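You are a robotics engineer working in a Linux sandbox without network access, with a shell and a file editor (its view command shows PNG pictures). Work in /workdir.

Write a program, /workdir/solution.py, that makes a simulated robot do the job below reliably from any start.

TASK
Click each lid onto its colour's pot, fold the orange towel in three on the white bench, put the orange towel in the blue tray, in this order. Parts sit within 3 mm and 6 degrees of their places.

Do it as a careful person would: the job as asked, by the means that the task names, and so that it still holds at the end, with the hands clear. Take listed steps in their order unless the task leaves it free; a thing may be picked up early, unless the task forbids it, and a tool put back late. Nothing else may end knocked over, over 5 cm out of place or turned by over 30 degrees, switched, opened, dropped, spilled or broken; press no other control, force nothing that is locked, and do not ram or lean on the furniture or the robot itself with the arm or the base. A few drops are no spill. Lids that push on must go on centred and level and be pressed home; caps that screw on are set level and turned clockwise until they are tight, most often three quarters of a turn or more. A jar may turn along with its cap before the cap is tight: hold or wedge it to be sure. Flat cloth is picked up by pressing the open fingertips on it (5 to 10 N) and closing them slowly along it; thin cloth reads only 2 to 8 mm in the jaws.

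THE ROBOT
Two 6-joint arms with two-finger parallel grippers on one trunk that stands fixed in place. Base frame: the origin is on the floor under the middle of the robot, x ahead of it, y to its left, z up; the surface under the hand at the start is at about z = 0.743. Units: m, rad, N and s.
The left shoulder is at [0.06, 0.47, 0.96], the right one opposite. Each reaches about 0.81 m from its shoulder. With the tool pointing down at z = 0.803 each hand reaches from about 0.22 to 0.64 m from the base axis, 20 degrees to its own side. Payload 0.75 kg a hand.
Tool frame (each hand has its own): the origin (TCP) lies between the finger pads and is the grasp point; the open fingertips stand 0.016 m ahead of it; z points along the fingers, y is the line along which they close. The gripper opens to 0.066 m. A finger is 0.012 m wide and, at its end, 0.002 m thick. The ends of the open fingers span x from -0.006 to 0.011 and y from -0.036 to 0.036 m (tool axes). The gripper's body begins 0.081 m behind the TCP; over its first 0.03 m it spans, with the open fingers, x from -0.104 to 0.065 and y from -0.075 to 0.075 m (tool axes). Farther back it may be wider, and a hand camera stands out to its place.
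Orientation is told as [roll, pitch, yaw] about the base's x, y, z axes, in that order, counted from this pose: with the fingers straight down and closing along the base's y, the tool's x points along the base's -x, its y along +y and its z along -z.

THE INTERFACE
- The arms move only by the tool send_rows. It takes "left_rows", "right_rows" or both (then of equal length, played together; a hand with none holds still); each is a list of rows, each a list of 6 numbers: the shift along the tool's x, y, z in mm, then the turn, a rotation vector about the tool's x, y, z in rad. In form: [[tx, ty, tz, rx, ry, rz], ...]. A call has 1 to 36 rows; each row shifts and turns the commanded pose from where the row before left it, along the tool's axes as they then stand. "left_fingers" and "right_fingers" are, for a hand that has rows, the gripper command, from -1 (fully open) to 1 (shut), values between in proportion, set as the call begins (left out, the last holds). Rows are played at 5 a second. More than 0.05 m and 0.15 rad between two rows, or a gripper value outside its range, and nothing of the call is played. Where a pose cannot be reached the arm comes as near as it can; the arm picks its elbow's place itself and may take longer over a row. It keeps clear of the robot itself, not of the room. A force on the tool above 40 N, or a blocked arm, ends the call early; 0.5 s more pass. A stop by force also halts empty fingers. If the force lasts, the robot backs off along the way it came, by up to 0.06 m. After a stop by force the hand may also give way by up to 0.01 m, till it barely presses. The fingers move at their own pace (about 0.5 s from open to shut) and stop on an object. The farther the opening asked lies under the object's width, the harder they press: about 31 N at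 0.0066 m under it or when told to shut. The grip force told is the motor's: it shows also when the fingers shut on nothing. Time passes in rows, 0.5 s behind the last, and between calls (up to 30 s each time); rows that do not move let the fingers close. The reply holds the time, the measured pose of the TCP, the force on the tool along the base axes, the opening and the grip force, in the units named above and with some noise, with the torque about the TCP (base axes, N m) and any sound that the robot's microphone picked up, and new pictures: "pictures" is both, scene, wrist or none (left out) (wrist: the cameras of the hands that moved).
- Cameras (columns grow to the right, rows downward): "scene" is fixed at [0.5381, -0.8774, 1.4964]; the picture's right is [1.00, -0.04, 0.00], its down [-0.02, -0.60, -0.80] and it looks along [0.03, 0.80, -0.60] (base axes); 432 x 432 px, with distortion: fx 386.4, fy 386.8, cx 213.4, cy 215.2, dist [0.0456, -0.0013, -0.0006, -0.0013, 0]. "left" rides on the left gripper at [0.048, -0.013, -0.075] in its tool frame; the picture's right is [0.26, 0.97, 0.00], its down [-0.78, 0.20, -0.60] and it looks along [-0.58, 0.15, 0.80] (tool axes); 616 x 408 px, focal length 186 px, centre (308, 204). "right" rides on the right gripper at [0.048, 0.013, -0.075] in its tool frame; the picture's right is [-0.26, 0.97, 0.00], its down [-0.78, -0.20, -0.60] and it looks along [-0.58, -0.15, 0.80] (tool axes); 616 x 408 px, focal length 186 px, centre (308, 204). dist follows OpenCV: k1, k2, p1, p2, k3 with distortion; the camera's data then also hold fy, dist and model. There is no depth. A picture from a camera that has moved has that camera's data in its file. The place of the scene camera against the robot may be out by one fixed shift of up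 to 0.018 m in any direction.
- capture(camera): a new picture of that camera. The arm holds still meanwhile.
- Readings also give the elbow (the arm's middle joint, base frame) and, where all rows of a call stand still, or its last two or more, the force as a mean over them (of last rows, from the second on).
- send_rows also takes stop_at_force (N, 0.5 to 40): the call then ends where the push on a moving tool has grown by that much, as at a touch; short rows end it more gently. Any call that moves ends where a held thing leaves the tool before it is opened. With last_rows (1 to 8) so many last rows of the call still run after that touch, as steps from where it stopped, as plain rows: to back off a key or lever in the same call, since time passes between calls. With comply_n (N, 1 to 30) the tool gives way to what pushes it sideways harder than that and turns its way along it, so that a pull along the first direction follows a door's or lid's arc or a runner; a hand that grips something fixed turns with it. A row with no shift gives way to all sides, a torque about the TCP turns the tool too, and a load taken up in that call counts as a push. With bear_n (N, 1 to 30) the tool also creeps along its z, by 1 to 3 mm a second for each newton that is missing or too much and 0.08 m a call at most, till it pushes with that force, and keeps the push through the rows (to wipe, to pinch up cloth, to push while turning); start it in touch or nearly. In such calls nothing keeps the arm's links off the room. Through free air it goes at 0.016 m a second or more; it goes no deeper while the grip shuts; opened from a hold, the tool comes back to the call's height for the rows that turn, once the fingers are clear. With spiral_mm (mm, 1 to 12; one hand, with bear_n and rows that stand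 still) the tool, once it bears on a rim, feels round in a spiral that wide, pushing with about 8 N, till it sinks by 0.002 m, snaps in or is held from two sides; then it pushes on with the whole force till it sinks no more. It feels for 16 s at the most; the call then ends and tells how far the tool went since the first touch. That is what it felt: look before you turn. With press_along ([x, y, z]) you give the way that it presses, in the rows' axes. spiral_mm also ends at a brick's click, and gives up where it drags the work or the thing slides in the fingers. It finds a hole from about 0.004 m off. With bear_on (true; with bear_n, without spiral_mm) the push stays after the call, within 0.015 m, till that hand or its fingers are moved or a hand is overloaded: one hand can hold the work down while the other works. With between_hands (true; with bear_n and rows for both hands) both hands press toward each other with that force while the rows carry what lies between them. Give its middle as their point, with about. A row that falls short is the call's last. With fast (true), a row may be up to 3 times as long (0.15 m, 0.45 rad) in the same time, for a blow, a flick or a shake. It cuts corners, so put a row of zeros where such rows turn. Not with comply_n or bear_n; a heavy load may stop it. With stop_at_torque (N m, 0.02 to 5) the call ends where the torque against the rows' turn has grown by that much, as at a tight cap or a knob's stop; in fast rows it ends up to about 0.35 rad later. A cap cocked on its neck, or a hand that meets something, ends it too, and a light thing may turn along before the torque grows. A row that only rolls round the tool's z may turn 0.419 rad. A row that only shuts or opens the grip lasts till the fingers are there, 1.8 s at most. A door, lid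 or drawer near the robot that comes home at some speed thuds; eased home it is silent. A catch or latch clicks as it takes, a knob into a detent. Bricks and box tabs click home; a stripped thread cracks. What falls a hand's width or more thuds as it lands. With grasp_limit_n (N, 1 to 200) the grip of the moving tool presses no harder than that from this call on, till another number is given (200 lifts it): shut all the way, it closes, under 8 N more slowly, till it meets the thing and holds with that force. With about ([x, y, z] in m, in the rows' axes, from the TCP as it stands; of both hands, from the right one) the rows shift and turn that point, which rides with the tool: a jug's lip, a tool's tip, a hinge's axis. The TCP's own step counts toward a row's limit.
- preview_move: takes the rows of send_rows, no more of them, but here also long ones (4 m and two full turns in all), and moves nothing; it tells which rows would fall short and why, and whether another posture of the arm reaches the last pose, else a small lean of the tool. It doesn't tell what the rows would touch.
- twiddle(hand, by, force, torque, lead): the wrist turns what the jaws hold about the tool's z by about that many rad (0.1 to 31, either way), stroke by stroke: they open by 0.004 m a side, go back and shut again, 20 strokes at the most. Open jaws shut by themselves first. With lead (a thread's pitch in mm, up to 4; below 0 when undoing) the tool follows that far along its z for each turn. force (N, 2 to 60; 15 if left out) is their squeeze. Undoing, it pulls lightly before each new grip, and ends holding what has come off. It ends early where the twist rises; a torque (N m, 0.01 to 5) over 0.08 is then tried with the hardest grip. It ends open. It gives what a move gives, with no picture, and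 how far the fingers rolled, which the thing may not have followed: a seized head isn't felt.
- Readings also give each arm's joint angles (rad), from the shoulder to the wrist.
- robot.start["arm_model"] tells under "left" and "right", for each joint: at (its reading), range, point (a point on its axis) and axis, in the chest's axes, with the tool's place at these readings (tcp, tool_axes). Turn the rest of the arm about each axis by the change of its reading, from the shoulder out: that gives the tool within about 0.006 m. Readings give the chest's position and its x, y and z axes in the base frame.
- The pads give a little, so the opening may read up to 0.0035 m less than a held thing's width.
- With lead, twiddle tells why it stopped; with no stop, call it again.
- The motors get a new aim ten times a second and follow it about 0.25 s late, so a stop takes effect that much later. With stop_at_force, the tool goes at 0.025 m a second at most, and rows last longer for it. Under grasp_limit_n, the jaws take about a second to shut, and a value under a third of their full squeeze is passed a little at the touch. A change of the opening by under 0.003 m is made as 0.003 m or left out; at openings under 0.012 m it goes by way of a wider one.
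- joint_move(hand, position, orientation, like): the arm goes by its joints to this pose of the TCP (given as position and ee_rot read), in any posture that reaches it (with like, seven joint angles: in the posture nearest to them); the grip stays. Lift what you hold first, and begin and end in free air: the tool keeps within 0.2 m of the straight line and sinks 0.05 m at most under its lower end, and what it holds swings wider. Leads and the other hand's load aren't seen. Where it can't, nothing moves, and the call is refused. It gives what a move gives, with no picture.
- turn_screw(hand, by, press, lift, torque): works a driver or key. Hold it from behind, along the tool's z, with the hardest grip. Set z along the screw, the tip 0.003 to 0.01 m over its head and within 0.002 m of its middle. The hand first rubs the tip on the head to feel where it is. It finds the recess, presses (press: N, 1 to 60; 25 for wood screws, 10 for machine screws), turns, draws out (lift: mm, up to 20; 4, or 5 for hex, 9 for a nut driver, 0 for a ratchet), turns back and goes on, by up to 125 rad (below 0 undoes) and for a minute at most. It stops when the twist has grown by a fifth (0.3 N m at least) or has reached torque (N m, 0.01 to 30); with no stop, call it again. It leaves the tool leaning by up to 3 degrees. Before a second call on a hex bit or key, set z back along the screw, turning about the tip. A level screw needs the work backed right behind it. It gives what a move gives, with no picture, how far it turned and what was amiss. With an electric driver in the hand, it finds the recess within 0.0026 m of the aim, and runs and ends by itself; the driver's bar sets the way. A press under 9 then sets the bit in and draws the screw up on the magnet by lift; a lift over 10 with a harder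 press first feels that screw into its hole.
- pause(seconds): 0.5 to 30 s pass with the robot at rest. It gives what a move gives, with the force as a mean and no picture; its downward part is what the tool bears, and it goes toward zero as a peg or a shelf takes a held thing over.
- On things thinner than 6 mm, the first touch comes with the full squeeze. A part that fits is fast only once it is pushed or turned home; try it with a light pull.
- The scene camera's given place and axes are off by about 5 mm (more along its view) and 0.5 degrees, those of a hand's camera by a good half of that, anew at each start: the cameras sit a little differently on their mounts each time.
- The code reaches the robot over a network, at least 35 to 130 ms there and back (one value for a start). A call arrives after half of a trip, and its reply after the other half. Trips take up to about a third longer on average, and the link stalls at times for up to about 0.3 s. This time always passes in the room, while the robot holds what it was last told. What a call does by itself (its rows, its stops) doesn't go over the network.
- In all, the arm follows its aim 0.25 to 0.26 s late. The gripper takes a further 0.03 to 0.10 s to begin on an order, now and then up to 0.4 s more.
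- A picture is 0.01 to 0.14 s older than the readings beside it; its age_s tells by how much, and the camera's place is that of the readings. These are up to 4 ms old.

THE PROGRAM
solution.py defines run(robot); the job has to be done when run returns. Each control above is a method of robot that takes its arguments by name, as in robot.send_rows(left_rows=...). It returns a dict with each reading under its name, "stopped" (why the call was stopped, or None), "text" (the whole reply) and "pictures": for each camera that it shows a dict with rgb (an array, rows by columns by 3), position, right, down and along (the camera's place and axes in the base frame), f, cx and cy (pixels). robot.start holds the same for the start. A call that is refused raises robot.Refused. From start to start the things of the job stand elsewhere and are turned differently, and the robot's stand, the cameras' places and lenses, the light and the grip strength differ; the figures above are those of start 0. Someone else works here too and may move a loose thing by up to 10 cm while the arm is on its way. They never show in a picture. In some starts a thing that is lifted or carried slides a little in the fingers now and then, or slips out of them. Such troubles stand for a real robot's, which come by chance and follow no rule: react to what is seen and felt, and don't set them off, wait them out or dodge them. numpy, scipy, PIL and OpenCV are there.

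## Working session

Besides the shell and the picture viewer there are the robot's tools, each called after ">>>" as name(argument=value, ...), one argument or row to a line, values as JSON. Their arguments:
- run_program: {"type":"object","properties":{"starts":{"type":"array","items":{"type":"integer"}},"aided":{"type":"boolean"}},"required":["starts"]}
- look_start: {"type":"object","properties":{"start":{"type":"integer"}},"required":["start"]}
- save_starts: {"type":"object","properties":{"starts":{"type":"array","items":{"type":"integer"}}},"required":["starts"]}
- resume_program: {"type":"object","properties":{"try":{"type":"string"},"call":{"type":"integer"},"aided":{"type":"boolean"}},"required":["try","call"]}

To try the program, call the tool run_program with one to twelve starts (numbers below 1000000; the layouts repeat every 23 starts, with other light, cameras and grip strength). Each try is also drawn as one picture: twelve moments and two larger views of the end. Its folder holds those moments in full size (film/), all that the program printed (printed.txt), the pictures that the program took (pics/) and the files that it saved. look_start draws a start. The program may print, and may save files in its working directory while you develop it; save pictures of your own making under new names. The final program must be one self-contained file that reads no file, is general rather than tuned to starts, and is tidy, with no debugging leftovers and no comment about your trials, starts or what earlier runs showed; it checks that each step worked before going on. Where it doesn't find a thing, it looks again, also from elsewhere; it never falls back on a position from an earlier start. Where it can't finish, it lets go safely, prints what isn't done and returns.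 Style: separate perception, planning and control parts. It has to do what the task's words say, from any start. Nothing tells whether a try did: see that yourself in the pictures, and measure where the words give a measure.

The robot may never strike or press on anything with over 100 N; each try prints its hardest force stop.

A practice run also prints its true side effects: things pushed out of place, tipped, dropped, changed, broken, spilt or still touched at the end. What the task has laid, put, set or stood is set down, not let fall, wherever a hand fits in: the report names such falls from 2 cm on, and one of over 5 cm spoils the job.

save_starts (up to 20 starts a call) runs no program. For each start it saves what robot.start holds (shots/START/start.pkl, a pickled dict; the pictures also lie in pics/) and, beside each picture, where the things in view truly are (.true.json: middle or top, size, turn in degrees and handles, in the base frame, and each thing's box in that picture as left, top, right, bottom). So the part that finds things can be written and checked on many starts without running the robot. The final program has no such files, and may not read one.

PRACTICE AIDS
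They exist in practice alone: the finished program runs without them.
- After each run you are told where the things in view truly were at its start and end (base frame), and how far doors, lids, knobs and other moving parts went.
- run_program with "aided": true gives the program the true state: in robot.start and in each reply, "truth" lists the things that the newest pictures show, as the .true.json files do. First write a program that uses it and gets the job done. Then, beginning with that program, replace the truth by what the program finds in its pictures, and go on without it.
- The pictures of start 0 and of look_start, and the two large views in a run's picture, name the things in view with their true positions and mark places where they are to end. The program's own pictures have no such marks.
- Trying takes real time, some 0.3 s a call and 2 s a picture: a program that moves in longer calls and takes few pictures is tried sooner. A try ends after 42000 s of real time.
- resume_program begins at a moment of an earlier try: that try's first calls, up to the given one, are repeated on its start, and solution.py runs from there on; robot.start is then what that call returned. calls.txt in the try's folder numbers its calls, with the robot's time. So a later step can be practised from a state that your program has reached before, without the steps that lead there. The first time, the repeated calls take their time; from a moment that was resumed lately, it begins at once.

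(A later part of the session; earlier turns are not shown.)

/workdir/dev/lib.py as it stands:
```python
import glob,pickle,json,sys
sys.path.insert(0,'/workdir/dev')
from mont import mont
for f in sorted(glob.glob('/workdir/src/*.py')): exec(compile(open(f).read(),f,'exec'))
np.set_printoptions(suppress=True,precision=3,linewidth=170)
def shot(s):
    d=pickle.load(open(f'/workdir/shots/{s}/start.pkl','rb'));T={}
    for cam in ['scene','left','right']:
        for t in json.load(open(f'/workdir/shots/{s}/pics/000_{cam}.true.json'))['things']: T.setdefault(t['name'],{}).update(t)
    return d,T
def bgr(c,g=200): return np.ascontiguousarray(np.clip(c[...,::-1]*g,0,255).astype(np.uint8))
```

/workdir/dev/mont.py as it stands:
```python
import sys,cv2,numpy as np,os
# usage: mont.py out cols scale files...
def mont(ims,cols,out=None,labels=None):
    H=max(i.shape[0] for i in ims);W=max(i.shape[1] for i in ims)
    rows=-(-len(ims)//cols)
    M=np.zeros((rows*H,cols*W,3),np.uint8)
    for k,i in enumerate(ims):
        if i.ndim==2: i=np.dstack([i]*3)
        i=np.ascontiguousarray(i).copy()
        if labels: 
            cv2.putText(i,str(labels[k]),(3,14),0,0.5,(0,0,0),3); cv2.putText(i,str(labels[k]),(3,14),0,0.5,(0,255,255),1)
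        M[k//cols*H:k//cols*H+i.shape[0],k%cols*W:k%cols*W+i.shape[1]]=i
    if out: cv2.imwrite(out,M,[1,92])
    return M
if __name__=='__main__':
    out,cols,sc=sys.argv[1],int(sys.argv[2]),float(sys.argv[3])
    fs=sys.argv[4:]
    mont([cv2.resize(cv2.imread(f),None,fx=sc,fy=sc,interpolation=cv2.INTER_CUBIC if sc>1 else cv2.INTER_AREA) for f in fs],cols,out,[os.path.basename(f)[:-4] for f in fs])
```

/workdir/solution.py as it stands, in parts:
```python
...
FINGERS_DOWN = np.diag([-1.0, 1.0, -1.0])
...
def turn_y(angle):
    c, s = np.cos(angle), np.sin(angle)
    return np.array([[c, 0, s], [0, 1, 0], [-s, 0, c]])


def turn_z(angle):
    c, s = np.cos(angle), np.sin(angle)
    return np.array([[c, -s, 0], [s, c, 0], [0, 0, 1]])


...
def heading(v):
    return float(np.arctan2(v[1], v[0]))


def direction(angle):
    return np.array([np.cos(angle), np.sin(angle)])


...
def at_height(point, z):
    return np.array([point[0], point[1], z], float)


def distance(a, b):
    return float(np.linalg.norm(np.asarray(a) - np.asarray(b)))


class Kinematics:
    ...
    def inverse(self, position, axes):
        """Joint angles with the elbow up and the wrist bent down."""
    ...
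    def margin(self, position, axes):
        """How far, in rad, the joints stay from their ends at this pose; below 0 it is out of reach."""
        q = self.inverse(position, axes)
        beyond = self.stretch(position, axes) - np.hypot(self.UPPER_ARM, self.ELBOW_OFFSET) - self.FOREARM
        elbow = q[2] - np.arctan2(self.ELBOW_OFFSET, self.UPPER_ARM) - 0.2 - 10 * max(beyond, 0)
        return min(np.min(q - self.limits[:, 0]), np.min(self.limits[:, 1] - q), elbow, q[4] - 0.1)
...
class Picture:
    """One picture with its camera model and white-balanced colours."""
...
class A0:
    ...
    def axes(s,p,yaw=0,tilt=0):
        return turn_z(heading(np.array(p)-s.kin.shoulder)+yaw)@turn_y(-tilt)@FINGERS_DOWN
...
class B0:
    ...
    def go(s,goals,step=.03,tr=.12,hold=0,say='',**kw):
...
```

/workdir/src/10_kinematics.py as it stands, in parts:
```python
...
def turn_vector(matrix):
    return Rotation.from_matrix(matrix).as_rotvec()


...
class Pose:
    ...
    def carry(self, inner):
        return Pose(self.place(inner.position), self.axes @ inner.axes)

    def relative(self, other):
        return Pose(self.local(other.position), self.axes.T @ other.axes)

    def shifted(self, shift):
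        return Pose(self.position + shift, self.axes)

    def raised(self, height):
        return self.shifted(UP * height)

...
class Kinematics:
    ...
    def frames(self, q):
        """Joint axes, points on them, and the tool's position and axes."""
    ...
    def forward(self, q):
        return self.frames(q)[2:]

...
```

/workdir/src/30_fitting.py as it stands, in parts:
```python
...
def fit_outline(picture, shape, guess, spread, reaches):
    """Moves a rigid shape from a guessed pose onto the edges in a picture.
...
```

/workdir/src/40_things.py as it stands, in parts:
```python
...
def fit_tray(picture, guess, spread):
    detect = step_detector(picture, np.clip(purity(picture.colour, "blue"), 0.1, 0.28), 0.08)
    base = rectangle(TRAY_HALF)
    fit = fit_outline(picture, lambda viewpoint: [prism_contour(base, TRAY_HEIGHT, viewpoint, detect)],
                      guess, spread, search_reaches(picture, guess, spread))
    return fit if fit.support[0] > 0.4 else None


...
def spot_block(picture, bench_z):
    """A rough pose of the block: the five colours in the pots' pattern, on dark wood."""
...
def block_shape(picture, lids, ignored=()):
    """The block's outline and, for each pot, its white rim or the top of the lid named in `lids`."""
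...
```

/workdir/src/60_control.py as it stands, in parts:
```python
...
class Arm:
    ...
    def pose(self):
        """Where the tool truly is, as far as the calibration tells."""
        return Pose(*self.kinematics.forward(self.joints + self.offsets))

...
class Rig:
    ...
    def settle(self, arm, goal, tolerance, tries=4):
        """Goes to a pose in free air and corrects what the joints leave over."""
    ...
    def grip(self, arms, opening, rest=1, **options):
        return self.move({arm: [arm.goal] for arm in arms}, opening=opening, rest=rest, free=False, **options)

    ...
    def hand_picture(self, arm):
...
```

```bash
cd /workdir && cat > dev/trace.py <<'E'
# ---- development only ----
import pickle
np.set_printoptions(suppress=True,precision=4,linewidth=200)
class Tap:
    "records calls; TAP.say writes to log.txt"
    def __init__(s,robot):
        s.r=robot; s.start=robot.start; s.Refused=robot.Refused; s.last=robot.start; s.n=0; s.f=open('log.txt','w'); s.data=[]; s.t=0; s.pk=open('data.pkl','wb')
        globals()['TAP']=s
    def __getattr__(s,k):
        def call(**kw):
            r=getattr(s.r,k)(**kw); s.n+=1; s.last=r; s.t=r.get('time',s.t)
            if r['stopped']: s.say('STOPPED',r['stopped'])
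            for l in r['text'].split('\n'):
                if not l.startswith(('left_','right_','time','chest','left joints','right joints','taken','stopped')): s.say('TEXT',l[:200])
            return r
        return call
    def say(s,*a): print('#%d %.0fs'%(s.n,s.t),*a,file=s.f,flush=True)
    def keep(s,**kw): pickle.dump(dict(kw,n=s.n),s.pk); s.pk.flush()
    def T(s,n):
        o={}
        for t in s.last.get('truth',[]):
            if t['name']==n:o.update(t)
        return o
def picdata(P): return dict(rgb=P.rgb.astype(np.uint8),position=P.position,right=P.axes[:,0],down=P.axes[:,1],along=P.axes[:,2],f=P.focal[0],fy=P.focal[1],cx=P.centre[0]+.5,cy=P.centre[1]+.5,dist=P.dist,white=P.white,hidden=np.packbits(P.hidden>0))
_hp=Rig.hand_picture;_sp=Rig.scene_picture
def hp(s,arm):
    P=_hp(s,arm); TAP.keep(kind='pic',cam=arm.name,pic=picdata(P),joints=arm.joints,pose=tuple(arm.pose),opening=arm.opening,truth=TAP.last.get('truth')); return P
def sp(s):
    P=_sp(s); TAP.keep(kind='pic',cam='scene',pic=picdata(P),truth=TAP.last.get('truth')); return P
Rig.hand_picture=hp;Rig.scene_picture=sp
E
cat >> dev/lib.py <<'E'
def load(d):
    o=[];f=open(d+'/data.pkl','rb')
    while 1:
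        try:o.append(pickle.load(f))
        except EOFError:return o
def pic(e):
    P=Picture(e['pic'],e['pic']['white']);P.hidden=np.unpackbits(e['pic']['hidden']).reshape(P.hidden.shape).astype(np.float32);return P
def truth(e):
    T={}
    for t in e['truth'] or []: T.setdefault(t['name'],{}).update(t)
    return T
E
cat > dev/exp3.py <<'E'
def run(robot):
    robot=Tap(robot); rig=Rig(robot); L,R=rig.arms
    T={t['name']:robot.T(t['name']) for t in robot.start['truth']}
    z0=T['blue tray']['foot_top_z'][0]
    for a in rig.arms: rig.hand_picture(a)
    rng=np.random.default_rng(1)
    def view(a,p,yaw,tilt):
        p=np.array(p)
        for t in np.arange(tilt,1.2,.05):
            A=turn_z(heading(p-a.kinematics.shoulder))@turn_y(-t)@turn_z(yaw)@FINGERS_DOWN
            if a.kinematics.margin(p,A)>.12: break
        else: return
        g=Pose(p,A); rig.go(a,g); robot.say(a.name,p,'err',(a.pose.position-p)*1000,((a.kinematics.inverse(*g)-a.joints)*1000).round(),a.sense.round(1)); rig.hand_picture(a); return g
    t=np.array(T['blue tray']['centre']);b=np.array(T['paint pot block']['centre'])
    for d,yaw,tilt in(((-.16,0,.2),0,0),((0,0,.22),0,0),((.15,0,.2),0,.4),((0,0,.2),1.2,0),((0.05,0.2,.2),0,0),((0.1,0.28,.2),0,.7),((-.15,0.3,.2),0,0),((-.12,0.2,.2),-1.4,0),((-0.05,0,.25),0,.5)):
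        view(R,t+d,yaw,tilt)
    view(L,[.35,.4,z0+.25],0,0); view(L,[.33,t[1]+.4,z0+.22],-.5,0);view(L,[.45,t[1]+.33,z0+.22],0,.7)
    for n in LID_COLOURS:
        if n+' pot lid' in T: 
            c=np.array(T[n+' pot lid']['centre']); view(L,c+[0,0,.11],0,0)
    for yaw,tilt in((0,0),(1,0),(0,.6)): g=view(L,b+[0,0,.1],yaw,tilt) or g
    for i in range(6):
        g2=g.shifted(rng.normal(0,.003,3)); n=robot.n; rig.settle(L,g2,.0005); robot.say('settle',robot.n-n,(L.pose.position-g2.position)*1000); rig.hand_picture(L)
    rig.grip([L],0,rest=3)
    obs=[np.array(v['centre'][:2]) for k,v in T.items() if 'lid' in k]
    for r,tilt in((.3,0),(.52,0),(.66,.5)):
        for h in np.linspace(-.6,.3,60):
            p=L.kinematics.shoulder[:2]+direction(h)*r
            if min(distance(p,o) for o in obs)>.07 and distance(p,b[:2])>.19 and distance(p,T['orange towel']['centre'][:2])>.16 and p[1]<t[1]+.83: break
        else: continue
        A=turn_z(h)@turn_y(-tilt)@FINGERS_DOWN; g=Pose(at_height(p,z0)-A[:,2]*.016,A)
        rig.go(L,g.raised(.12),g.raised(.012))
        for d in np.arange(0,.05,.004):
            rig.go(L,g.raised(-d),free=False,rest=2)
            qc=L.kinematics.inverse(*L.command); robot.keep(kind='press',q=L.joints,qc=qc,F=L.force,M=robot.last['left_torque'])
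            robot.say('press',r,d.round(3),(L.pose.position-g.position)*1000,L.force,robot.last['left_torque'],((L.joints-qc)*1000).round())
            if np.linalg.norm(L.force)>24: break
        rig.go(L,g.raised(.12))
E
cat src/*.py dev/trace.py dev/exp3.py > solution.py
```

```text
(no output)
```

>>> run_program(
  starts=[10,3,19],
  aided=true,
)

```text
start 10: the program ran to its end; ended at 104 s after 84 calls; force stops 0; side effects: none; picture: runs/007_start10/film.png
truly, at the start (base frame, m): paint pot block middle [0.61, 0.273, 0.767], turned -174.0 degrees; purple pot lid middle [0.315, 0.451, 0.748], turned 136.0 degrees; green pot lid middle [0.437, 0.494, 0.748], turned -144.0 degrees; yellow pot lid middle [0.318, 0.134, 0.748], turned -15.0 degrees; red pot lid middle [0.41, 0.238, 0.748], turned 157.0 degrees; blue pot lid middle [0.291, 0.295, 0.748], turned 137.0 degrees; orange towel middle [0.462, -0.019, 0.76], its own corners [[0.37, -0.014, 0.741], [0.481, 0.078, 0.741], [0.536, 0.016, 0.741], [0.443, -0.166, 0.743]], 28% lying open; white bench top [0.571, 0.039, 0.74], turned -92.0 degrees; blue tray top [0.435, -0.326, 0.744], turned -92.0 degrees; blue tray middle [0.435, -0.326, 0.758], turned -92.0 degrees
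truly, at the end (base frame, m): paint pot block middle [0.61, 0.273, 0.767], turned -174.0 degrees; purple pot lid middle [0.315, 0.451, 0.748], turned 136.0 degrees; green pot lid middle [0.437, 0.494, 0.748], turned -144.0 degrees; yellow pot lid middle [0.318, 0.134, 0.748], turned -15.0 degrees; red pot lid middle [0.41, 0.238, 0.748], turned 157.0 degrees; blue pot lid middle [0.291, 0.295, 0.748], turned 137.0 degrees; orange towel middle [0.462, -0.019, 0.76], its own corners [[0.37, -0.014, 0.741], [0.481, 0.078, 0.741], [0.536, 0.016, 0.741], [0.443, -0.166, 0.743]], 28% lying open; white bench top [0.571, 0.039, 0.74], turned -92.0 degrees; blue tray top [0.435, -0.326, 0.744], turned -92.0 degrees; blue tray middle [0.435, -0.326, 0.758], turned -92.0 degrees

start 3: the program ran to its end; ended at 97 s after 76 calls; force stops 1, the hardest at 44 N; side effects: none; picture: runs/007_start3/film.png
truly, at the start (base frame, m): paint pot block middle [0.644, 0.385, 0.776], turned -5.0 degrees; purple pot lid middle [0.312, 0.243, 0.757], turned 24.0 degrees; green pot lid middle [0.449, 0.458, 0.757], turned 62.0 degrees; yellow pot lid middle [0.355, 0.417, 0.757], turned -38.0 degrees; red pot lid middle [0.467, 0.259, 0.757], turned 123.0 degrees; blue pot lid middle [0.371, 0.56, 0.757], turned -52.0 degrees; orange towel middle [0.475, 0.085, 0.768], its own corners [[0.387, 0.092, 0.75], [0.488, 0.17, 0.785], [0.559, 0.129, 0.75], [0.499, -0.05, 0.751]], 28% lying open; white bench top [0.573, 0.055, 0.749], turned -91.0 degrees; blue tray top [0.449, -0.314, 0.753], turned -91.0 degrees; blue tray middle [0.449, -0.314, 0.766], turned -91.0 degrees
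truly, at the end (base frame, m): paint pot block middle [0.644, 0.385, 0.776], turned -5.0 degrees; purple pot lid middle [0.294, 0.289, 0.757], turned 22.0 degrees; green pot lid middle [0.449, 0.458, 0.757], turned 62.0 degrees; yellow pot lid middle [0.355, 0.417, 0.757], turned -38.0 degrees; red pot lid middle [0.467, 0.259, 0.757], turned 123.0 degrees; orange towel middle [0.475, 0.085, 0.768], its own corners [[0.387, 0.092, 0.75], [0.488, 0.17, 0.785], [0.559, 0.129, 0.75], [0.499, -0.05, 0.751]], 28% lying open; white bench top [0.573, 0.055, 0.749], turned -91.0 degrees; blue tray top [0.449, -0.314, 0.753], turned -91.0 degrees; blue tray middle [0.449, -0.314, 0.766], turned -91.0 degrees

start 19: the program ran to its end; ended at 101 s after 80 calls; force stops 1, the hardest at 41 N; side effects: none; picture: runs/007_start19/film.png
truly, at the start (base frame, m): paint pot block middle [0.711, 0.432, 0.777], turned 78.0 degrees; purple pot lid middle [0.555, 0.588, 0.758], turned 20.0 degrees; green pot lid middle [0.557, 0.281, 0.758], turned -137.0 degrees; yellow pot lid middle [0.386, 0.393, 0.758], turned -159.0 degrees; red pot lid middle [0.376, 0.521, 0.758], turned 114.0 degrees; blue pot lid middle [0.466, 0.223, 0.758], turned -5.0 degrees; orange towel middle [0.536, 0.088, 0.769], its own corners [[0.435, 0.112, 0.754], [0.56, 0.201, 0.751], [0.63, 0.112, 0.751], [0.525, -0.069, 0.751]], 32% lying open; white bench top [0.603, 0.093, 0.75], turned -95.0 degrees; blue tray top [0.451, -0.265, 0.754], turned -95.0 degrees; blue tray middle [0.451, -0.265, 0.767], turned -95.0 degrees
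truly, at the end (base frame, m): paint pot block middle [0.711, 0.432, 0.777], turned 78.0 degrees; purple pot lid middle [0.555, 0.588, 0.758], turned 20.0 degrees; green pot lid middle [0.557, 0.281, 0.758], turned -137.0 degrees; yellow pot lid middle [0.386, 0.393, 0.758], turned -159.0 degrees; red pot lid middle [0.376, 0.521, 0.758], turned 114.0 degrees; blue pot lid middle [0.466, 0.223, 0.758], turned -5.0 degrees; orange towel middle [0.536, 0.088, 0.769], its own corners [[0.435, 0.112, 0.754], [0.56, 0.201, 0.751], [0.63, 0.112, 0.751], [0.525, -0.069, 0.751]], 32% lying open; white bench top [0.603, 0.093, 0.75], turned -95.0 degrees; blue tray top [0.451, -0.265, 0.754], turned -95.0 degrees; blue tray middle [0.451, -0.265, 0.767], turned -95.0 degrees
```

```bash
cd /workdir; grep -v TEXT runs/007_start10/log.txt | sed -n '14,70p' | cut -c1-170 | sed 's/  */ /g'; grep -h "STOP\|TEXT" runs/007*/log.txt | cut -c1-200| sort | uniq | head -5; cat > dev/t_cal.py <<'E'
from lib import *
st=shot(0)[0]
K={h:Arm(h,st).kinematics for h in('left','right')}
for d in sorted(glob.glob('/workdir/runs/007*')):
    D=load(d); S={'left':[],'right':[]}
    for e in D:
        if e['kind']!='pic': continue
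        P=pic(e);T=truth(e)
        for n in('blue tray','paint pot block'):
            if n not in T or 'centre' not in T[n]: continue
            t=T[n];z=t['foot_top_z'][0]; g=Pose(at_height(t['centre'],z),turn_z(np.radians(t['yaw']+90)))
            if distance(g.position,P.position)>(.6 if n=='blue tray' else .4): continue
            if n=='blue tray': f=fit_tray(P,g,[.04,.04,.03,.07,.07,.07])
            else:
                b=spot_block(P,z); f=b and fit_outline(P,block_shape(P,{}),b,[.008,.008,.02,.08,.08,.08],(14,11,8,6,4,3,2.5))
                if f and f.support.mean()<.35: f=None
            if f: S[e['cam']].append((e['joints'],Pose(*e['pose']).relative(f),g,f,n))
    for h,s in S.items():
        def res(x,raw=False):
            o=[]
            for q,loc,g,f,n in s:
                ax,pts,_,tl=K[h].frames(q);G=-np.cross(ax,pts[3]+tl@[0.02,0,0.07]-pts)[:,2]
                tool=Pose(*K[h].forward(q+x[:6])); w=tool.carry(loc)
                rv=turn_vector(w.axes@g.axes.T@turn_z(-np.pi/2*np.round((heading(w.axes[:,0])-heading(g.axes[:,0]))/(np.pi/2))))
                dp=w.position-g.position+np.cross(rv,tool.position-g.position)
                o.append(np.r_[dp*1000,np.degrees(rv)])
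            o=np.array(o)
            return o if raw else (o/[2,2,2,.5,.5,.5]).ravel()
        x=least_squares(res,np.zeros(6),loss='soft_l1').x; r=res(x,True)
        print(d[-8:],h,len(s),'offs',np.degrees(x).round(1),'before',np.sqrt((res(0*x,True)**2).mean(0)).round(1),'after rms',r.std(0).round(1),'max',abs(r).max(0).round(1))
        if 'start10' in d and h=='left':
            for a,b in zip(r,s): print('   ',a.round(1),b[3].support.round(1),b[4][:5])
E
cd dev; python3 t_cal.py
```

```text
#29 40s left [0.318 0.134 0.858] err [0.8 0.7 0.9] [ 1. 4. -3. 4. 3. -1.] [ 1. 1. -1. -1. 1. -0.8]
#31 43s left [0.437 0.494 0.858] err [ 0.4 -1. 1.4] [-2. 0. 5. -2. -9. 2.] [-1. 1. -1. -1. 1. 1.]
#33 46s left [0.291 0.295 0.858] err [ 0.8 -1. -1.7] [-2. -8. 2. 3. 5. -7.] [ 1. -0.9 0.9 -1. -1. 1. ]
#35 48s left [0.315 0.451 0.858] err [ 2.7 -0.5 0.6] [-1. -1. 3. -0. 7. 2.] [-1. 1. -1. -1. -0.6 -1. ]
#37 51s left [0.61 0.273 0.867] err [-1.3 -1. 1.4] [ -3. 8. -10. 2. 3. -3.] [ 1. 1. -1. -1. 1. -1.]
#39 54s left [0.61 0.273 0.867] err [-0.6 -1.8 -7.2] [ -2. -20. 16. -4. -6. 11.] [ 1. 1. -1. -1. 1. 1.]
#41 58s left [0.61 0.273 0.867] err [-1.6 2.2 -0.4] [ 1. 6. -11. 10. 5. -8.] [-1. -1. 1. 1. -1. -1.]
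#45 60s settle 3 [ 0.2632 0.0351 -0.0913]
#50 63s settle 4 [ 0.2095 -0.6161 1.6609]
#54 66s settle 3 [-0.1891 -0.2434 0.9063]
#59 69s settle 4 [0.4176 0.3147 0.5599]
#64 73s settle 4 [-0.7906 0.8887 -1.6536]
#67 74s settle 2 [ 0.4035 -0.1192 0.5774]
#71 81s press 0.3 0.0 [ 0.5801 -0.0063 0.8 ] [ 1.42 -0.11 2.87] [0.09, 0.14, -0.02] [-5. -2. 2. -4. -3. 2.]
#72 82s press 0.3 0.004 [0.7801 0.0937 0.4 ] [-5.37 4.16 24.05] [0.06, 0.23, 0.0] [ -6. -14. 2. -4. 9. 1.]
#75 89s press 0.52 0.0 [-0.1933 -0.4559 -0.2 ] [-2.67 -0.1 2.37] [-0.06, 0.2, 0.02] [ 4. 9. -5. -1. 7. 5.]
#76 90s press 0.52 0.004 [ 0.5067 -0.3559 -0.4 ] [-1.33 -0.06 6.68] [-0.06, 0.24, 0.04] [ 3. 2. -4. -1. 11. 4.]
#77 92s press 0.52 0.008 [ 0.6067 -0.3559 -0.5 ] [-9.41 -0.38 11.48] [-0.03, 0.12, 0.01] [ 4. -5. -1. -2. 19. 5.]
#78 93s press 0.52 0.012 [ 0.8067 -0.2559 -0.8 ] [-11.01 -0.22 18.18] [0.06, 0.35, 0.03] [ 3. -14. 5. -1. 23. -0.]
#79 94s press 0.52 0.016 [ 1.0067 -0.2559 -1. ] [-15.56 -0.5 24.46] [0.08, 0.39, 0.01] [ 3. -21. 5. -1. 31. -0.]
#82 101s press 0.66 0.0 [ 2.7139 -1.445 6.9587] [-15.98 0.87 10.09] [0.03, 0.29, 0.04] [-0. 1. -1. 1. 20. -2.]
#83 102s press 0.66 0.004 [ 3.0139 -1.245 6.5587] [-18.76 1.03 15.33] [0.03, 0.4, 0.01] [-0. -7. 3. -0. 21. -1.]
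#69 83s STOPPED stopped in row 4 (left hand): the force on the tool passed its limit at 44 N (the readings are from after the stop); the commanded pose is now the measured one
#69 83s TEXT stops so far: 1, the hardest at 44 N
#70 85s TEXT stops so far: 1, the hardest at 44 N
#71 84s STOPPED stopped in row 4 (left hand): the force on the tool passed its limit at 41 N (the readings are from after the stop); the commanded pose is now the measured one
#71 84s TEXT stops so far: 1, the hardest at 41 N
_start10 left 5 offs [ 1.7 -0.9  1.5 -6.5  0.6  0.2] before [4.8 8.9 4.6 5.4 3.3 3.2] after rms [0.8 6.3 3.2 0.5 0.3 0.3] max [ 2.4 10.7  5.1  0.7  0.7  0.6]
    [-2.4 -2.1  5.1  0.7  0.1  0.1] [1.] blue 
    [-0.2  1.   4.1  0.2  0.1 -0.4] [0.5] blue 
    [-0.9 -6.3 -1.  -0.3 -0.   0.6] [0.5] blue 
    [-1.9  8.  -2.1  0.4 -0.6 -0. ] [1.  0.2 0.6 0.7 0.4 0.3] paint
    [-1.7 10.7 -2.3 -0.6 -0.7 -0.3] [1.  0.4 0.5 0.4 0.4 0. ] paint
_start10 right 6 offs [-1.1 -0.  -0.7  3.   1.4 -3.3] before [3.3 6.  3.7 1.9 2.1 1.5] after rms [1.7 5.8 1.8 0.5 0.3 0.1] max [ 3.  11.1  3.6  0.9  0.5  0.2]
_start19 left 11 offs [ 1.4 -1.6  2.2 -3.9 -1.2  0.8] before [5.4 8.1 6.1 3.1 1.5 1.7] after rms [3.7 3.  2.2 0.4 0.5 0.5] max [12.8  8.7  7.   0.8  1.1  1.1]
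_start19 right 6 offs [-0.4 -1.   0.5  2.7 -1.   5.3] before [5.8 8.9 5.4 3.3 1.5 6. ] after rms [3.2 5.4 1.9 0.4 0.7 0.2] max [ 5.6 11.1  2.8  0.7  1.3  0.3]
7_start3 left 5 offs [ 0.8 -0.4  0.1 -4.1  1.  -1. ] before [5.1 7.7 5.3 3.6 1.9 2.9] after rms [3.1 6.5 4.4 0.7 0.6 0.4] max [8.5 9.7 7.2 0.8 1.6 0.7]
7_start3 right 7 offs [ 2.6  0.  -0.4 -5.3 -0.2  6.1] before [4.5 9.6 5.5 3.5 3.7 2.8] after rms [4.6 6.2 4.  0.7 0.3 0.2] max [ 7.7 13.1  8.9  1.5  0.5  0.5]
```

```bash
cd /workdir && ls . src dev runs view && wc -l src/*.py dev/*.py
```

```text
.:
dev
pics
runs
shots
solution.py
src
start0
view

dev:
basic.py
blockgeo.py
ed.py
exp1.py
exp2.py
exp3.py
fing.py
fing2.py
fitkin.py
fric.py
hues.py
lib.py
mont.py
montage.py
stiff.py
t_cal.py
t_geo.py
t_spot.py
trace.py

runs:
002_start1
004_start0
005_start0
005_start1
005_start10
005_start2
006_start6
007_start10
007_start19
007_start3

src:
00_head.py
10_kinematics.py
20_camera.py
30_fitting.py
40_things.py
60_control.py

view:
a.jpg
b.jpg
left0.jpg
left1.jpg
right0.jpg
right1.jpg
scene0.jpg
scene1.jpg
   24 src/00_head.py
  145 src/10_kinematics.py
  120 src/20_camera.py
  131 src/30_fitting.py
  148 src/40_things.py
  147 src/60_control.py
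   39 dev/basic.py
   50 dev/blockgeo.py
    8 dev/ed.py
   42 dev/exp1.py
   14 dev/exp2.py
   38 dev/exp3.py
   19 dev/fing.py
   27 dev/fing2.py
   32 dev/fitkin.py
   29 dev/fric.py
   15 dev/hues.py
   22 dev/lib.py
   18 dev/mont.py
   26 dev/montage.py
   16 dev/stiff.py
   32 dev/t_cal.py
   28 dev/t_geo.py
    8 dev/t_spot.py
   30 dev/trace.py
 1208 total
```

```bash
cd /workdir && cat src/00_head.py src/10_kinematics.py src/20_camera.py
```

```text
import itertools
from dataclasses import dataclass
from typing import Callable

import cv2
import numpy as np
from scipy import ndimage
from scipy.optimize import least_squares
from scipy.spatial.transform import Rotation

NOMINAL_BENCH_Z = 0.743

HUES = {"red": (-3, 17), "orange": (27, 12), "yellow": (51, 12), "green": (132, 28), "blue": (224, 22),
        "purple": (292, 28)}
LID_COLOURS = ("red", "yellow", "green", "blue", "purple")

LID_RADIUS, LID_HEIGHT = 0.0245, 0.016
POT_RIM_RADIUS, POT_RIM_WIDTH, POT_HEIGHT = 0.02093, 0.002, 0.054
POT_SPOTS = 0.057 * np.array([[0, 0, 0], [1, 1, 0], [-1, 1, 0], [-1, -1, 0], [1, -1, 0]])
SEATED_LID_TOP = 0.057
BLOCK_HALF, BLOCK_THICKNESS = np.array([0.085, 0.085]), 0.016
TRAY_HALF, TRAY_HEIGHT, TRAY_FLOOR = np.array([0.185, 0.105]), 0.035, 0.004


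# ======================================================================================
# Geometry and arm kinematics
# ======================================================================================

UP = np.array([0.0, 0.0, 1.0])
FINGERS_DOWN = np.diag([-1.0, 1.0, -1.0])


def unit(v):
    v = np.asarray(v, float)
    return v / np.maximum(np.linalg.norm(v, axis=-1, keepdims=True), 1e-12)


def turn(vector):
    return cv2.Rodrigues(np.asarray(vector, float).reshape(3))[0]


def turn_vector(matrix):
    return Rotation.from_matrix(matrix).as_rotvec()


def turn_y(angle):
    c, s = np.cos(angle), np.sin(angle)
    return np.array([[c, 0, s], [0, 1, 0], [-s, 0, c]])


def turn_z(angle):
    c, s = np.cos(angle), np.sin(angle)
    return np.array([[c, -s, 0], [s, c, 0], [0, 0, 1]])


def turn_between(a, b):
    """The smallest rotation that takes direction a to direction b."""
    a, b = unit(a), unit(b)
    axis = np.cross(a, b)
    return turn(unit(axis) * np.arctan2(np.linalg.norm(axis), a @ b))


def wrap(angle, period=2 * np.pi):
    return (angle + period / 2) % period - period / 2


def heading(v):
    return float(np.arctan2(v[1], v[0]))


def direction(angle):
    return np.array([np.cos(angle), np.sin(angle)])


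def across(v):
    return np.array([-v[1], v[0]])


def at_height(point, z):
    return np.array([point[0], point[1], z], float)


def distance(a, b):
    return float(np.linalg.norm(np.asarray(a) - np.asarray(b)))


@dataclass
class Pose:
    position: np.ndarray
    axes: np.ndarray

    def __iter__(self):
        return iter((self.position, self.axes))

    def place(self, points):
        return self.position + np.asarray(points) @ self.axes.T

    def local(self, points):
        return (np.asarray(points) - self.position) @ self.axes

    def carry(self, inner):
        return Pose(self.place(inner.position), self.axes @ inner.axes)

    def relative(self, other):
        return Pose(self.local(other.position), self.axes.T @ other.axes)

    def shifted(self, shift):
        return Pose(self.position + shift, self.axes)

    def raised(self, height):
        return self.shifted(UP * height)

    def toward(self, other, share):
        return Pose(self.position + share * (other.position - self.position),
                    self.axes @ turn(share * turn_vector(self.axes.T @ other.axes)))


class Kinematics:
    """A six-joint arm with a spherical wrist; the left arm mirrors the right one."""

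    UPPER_ARM, ELBOW_OFFSET, FOREARM, HAND = 0.3, 0.05955, 0.3, 0.1998

    def __init__(self, side, model, chest):
        self.side = side
        self.shoulder = np.round(np.array(chest) + model["point"][1], 3)
        self.limits = np.delete(np.array(model["range"]), 2, axis=0)

    def frames(self, q):
        """Joint axes, points on them, and the tool's position and axes."""
        s = -self.side
        upper = turn_z(s * q[0]) @ turn_y(q[1])
        elbow = self.shoulder + upper @ [self.ELBOW_OFFSET, 0, self.UPPER_ARM]
        fore = upper @ turn_y(q[2]) @ turn_z(s * q[3])
        wrist = elbow + fore[:, 2] * self.FOREARM
        tool = fore @ turn_y(q[4]) @ turn_z(s * q[5])
        axes = np.array([s * UP, upper[:, 1], upper[:, 1], s * fore[:, 2], fore[:, 1], s * tool[:, 2]])
        points = np.array([self.shoulder, self.shoulder, elbow, wrist, wrist, wrist])
        return axes, points, wrist + tool[:, 2] * self.HAND, tool

    def forward(self, q):
        return self.frames(q)[2:]

    def jacobian(self, q):
        axes, points, tcp, _ = self.frames(q)
        return np.vstack([np.cross(axes, tcp - points).T, axes.T])

    def stretch(self, position, axes):
        return distance(position - axes[:, 2] * self.HAND, self.shoulder)

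    def inverse(self, position, axes):
        """Joint angles with the elbow up and the wrist bent down."""
        s = -self.side
        w = position - axes[:, 2] * self.HAND - self.shoulder
        a, b = np.hypot(self.UPPER_ARM, self.ELBOW_OFFSET), self.FOREARM
        kink = np.arctan2(self.ELBOW_OFFSET, self.UPPER_ARM)
        bend = np.arccos(np.clip((w @ w - a * a - b * b) / (2 * a * b), -1, 1))
        lift = np.arctan2(np.hypot(w[0], w[1]), w[2]) - np.arctan2(b * np.sin(bend), a + b * np.cos(bend))
        hand = (turn_z(heading(w)) @ turn_y(lift + bend)).T @ axes
        return np.array([s * heading(w), lift - kink, bend + kink, s * heading(hand[:, 2]),
                         np.arccos(np.clip(hand[2, 2], -1, 1)), s * np.arctan2(hand[2, 1], -hand[2, 0])])

    def margin(self, position, axes):
        """How far, in rad, the joints stay from their ends at this pose; below 0 it is out of reach."""
        q = self.inverse(position, axes)
        beyond = self.stretch(position, axes) - np.hypot(self.UPPER_ARM, self.ELBOW_OFFSET) - self.FOREARM
        elbow = q[2] - np.arctan2(self.ELBOW_OFFSET, self.UPPER_ARM) - 0.2 - 10 * max(beyond, 0)
        return min(np.min(q - self.limits[:, 0]), np.min(self.limits[:, 1] - q), elbow, q[4] - 0.1)


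# ======================================================================================
# Perception: pictures and colours
# ======================================================================================

class Picture:
    """One picture with its camera model and white-balanced colours."""

    def __init__(self, data, white=None):
        self.rgb = np.asarray(data["rgb"], np.float32)
        self.position = np.array(data["position"], float)
        self.axes = Rotation.from_matrix(np.column_stack([data["right"], data["down"], data["along"]])).as_matrix()
        self.focal = np.array([data["f"], data.get("fy", data["f"])], float)
        self.centre = np.array([data["cx"], data["cy"]], float) - 0.5
        self.dist = np.array(data.get("dist", np.zeros(5)), float)
        self.white = self.bench_colour() if white is None else white
        self.colour = np.minimum(self.rgb / self.white, 255 / self.white.max()).astype(np.float32)
        self.hidden = np.zeros(self.rgb.shape[:2], np.float32)

    def bench_colour(self):
        """The colour that the white bench has in this picture."""
        x, y = np.meshgrid(np.linspace(0.33, 0.85, 60), np.linspace(-0.2, 0.55, 80))
        pixels = self.project(np.stack([x, y, np.full_like(x, NOMINAL_BENCH_Z)], -1).reshape(-1, 3))
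        values = sample(self.rgb, pixels[self.shows(pixels)])
        floor = values.min(1)
        values = values[floor >= 0.7 * np.percentile(floor, 92)]
        unclipped = values[values.max(1) < 250]
        tint = np.median(unit(unclipped if len(unclipped) > 30 else values), axis=0)
        return tint * np.median(np.linalg.norm(values, axis=1))

    def project(self, points):
        local = (np.asarray(points) - self.position) @ self.axes
        xy = local[..., :2] / np.maximum(local[..., 2:], 1e-3)
        if self.dist.any():
            k1, k2, p1, p2, k3 = self.dist
            x, y = np.clip(xy[..., 0], -1.5, 1.5), np.clip(xy[..., 1], -1.5, 1.5)
            r2 = x * x + y * y
            gain = 1 + r2 * (k1 + r2 * (k2 + r2 * k3))
            xy = np.stack([x * gain + 2 * p1 * x * y + p2 * (r2 + 2 * x * x),
                           y * gain + 2 * p2 * x * y + p1 * (r2 + 2 * y * y)], -1)
        return xy * self.focal + self.centre

    def rays(self, pixels):
        xy = (np.asarray(pixels, float) - self.centre) / self.focal
        if self.dist.any():
            xy = cv2.undistortPoints(xy.reshape(-1, 1, 2), np.eye(3), self.dist).reshape(xy.shape)
        return unit(np.concatenate([xy, np.ones_like(xy[..., :1])], -1) @ self.axes.T)

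    def on_plane(self, pixels, point, normal=UP):
        rays = self.rays(pixels)
        reach = (np.asarray(point) - self.position) @ normal / np.minimum(rays @ normal, -1e-3)
        return self.position + rays * reach[..., None]

    def shows(self, pixels, border=1):
        size = np.array(self.rgb.shape[1::-1])
        return np.all((pixels >= border) & (pixels <= size - 1 - border), axis=-1)


def sample(image, pixels):
    """Interpolated image values at an array of (column, row) places; zero outside."""
    pixels = np.asarray(pixels, np.float32)
    flat = np.clip(pixels.reshape(-1, 2), -1e4, 1e4)
    grid = np.concatenate([flat, np.zeros((1024 - len(flat) % 1024, 2), np.float32)]).reshape(-1, 1024, 2)
    values = cv2.remap(image, grid, None, cv2.INTER_LINEAR, borderMode=cv2.BORDER_CONSTANT)
    return values.reshape((-1,) + image.shape[2:])[:len(flat)].reshape(pixels.shape[:-1] + image.shape[2:])


def hsv(colour):
    """Hue in degrees, saturation and value of an array of colours."""
    flat = np.ascontiguousarray(colour, np.float32).reshape(-1, 1, 3)
    return np.moveaxis(cv2.cvtColor(flat, cv2.COLOR_RGB2HSV).reshape(colour.shape), -1, 0)


def has_hue(colour, name, least_saturation=0.3, least_value=0.2):
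    hue, saturation, value = hsv(colour)
    middle, width = HUES[name]
    return (np.abs(wrap(hue - middle, 360)) < width) & (saturation > least_saturation) & (value > least_value)


def purity(colour, name):
    """How purely each pixel shows a hue, whatever its brightness; zero on anything grey."""
    pure = cv2.cvtColor(np.float32([[[HUES[name][0] % 360, 1, 1]]]), cv2.COLOR_HSV2RGB)[0, 0]
    return np.maximum(colour @ unit(pure - pure.mean()).astype(np.float32) / (colour.max(-1) + 0.1), 0)


def disc(radius):
    return cv2.getStructuringElement(cv2.MORPH_ELLIPSE, (2 * int(round(radius)) + 1,) * 2)


def morph(mask, operation, radius):
    return cv2.morphologyEx(mask.astype(np.uint8), operation, disc(radius)) > 0


def regions(mask, least_area=1):
    """The connected parts of a mask, largest first."""
    count, labels, stats, _ = cv2.connectedComponentsWithStats(mask.astype(np.uint8))
    order = sorted(range(1, count), key=lambda k: -stats[k, cv2.CC_STAT_AREA])
    return [labels == k for k in order if stats[k, cv2.CC_STAT_AREA] >= least_area]


class TopView:
    """A picture redrawn from straight above for things at one height; columns run along x, rows along y."""

    def __init__(self, picture, z, low=(0.15, -0.7), high=(1.0, 1.05), cell=0.002):
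        self.low, self.cell, self.z = np.array(low, float), cell, z
        x, y = np.meshgrid(*[a + cell * np.arange(round((b - a) / cell)) for a, b in zip(low, high)])
        self.grid = np.stack([x, y], -1)
        pixels = picture.project(np.stack([x, y, np.full_like(x, z)], -1))
        self.colour = sample(picture.colour, pixels)
        self.seen = sample(1 - picture.hidden, pixels) > 0.99

    def place(self, cells):
        return self.low + np.asarray(cells, float) * self.cell

    def cells(self, places):
        return (np.asarray(places, float)[..., :2] - self.low) / self.cell

    def at(self, image, places):
        return sample(np.asarray(image, np.float32), self.cells(places))
```

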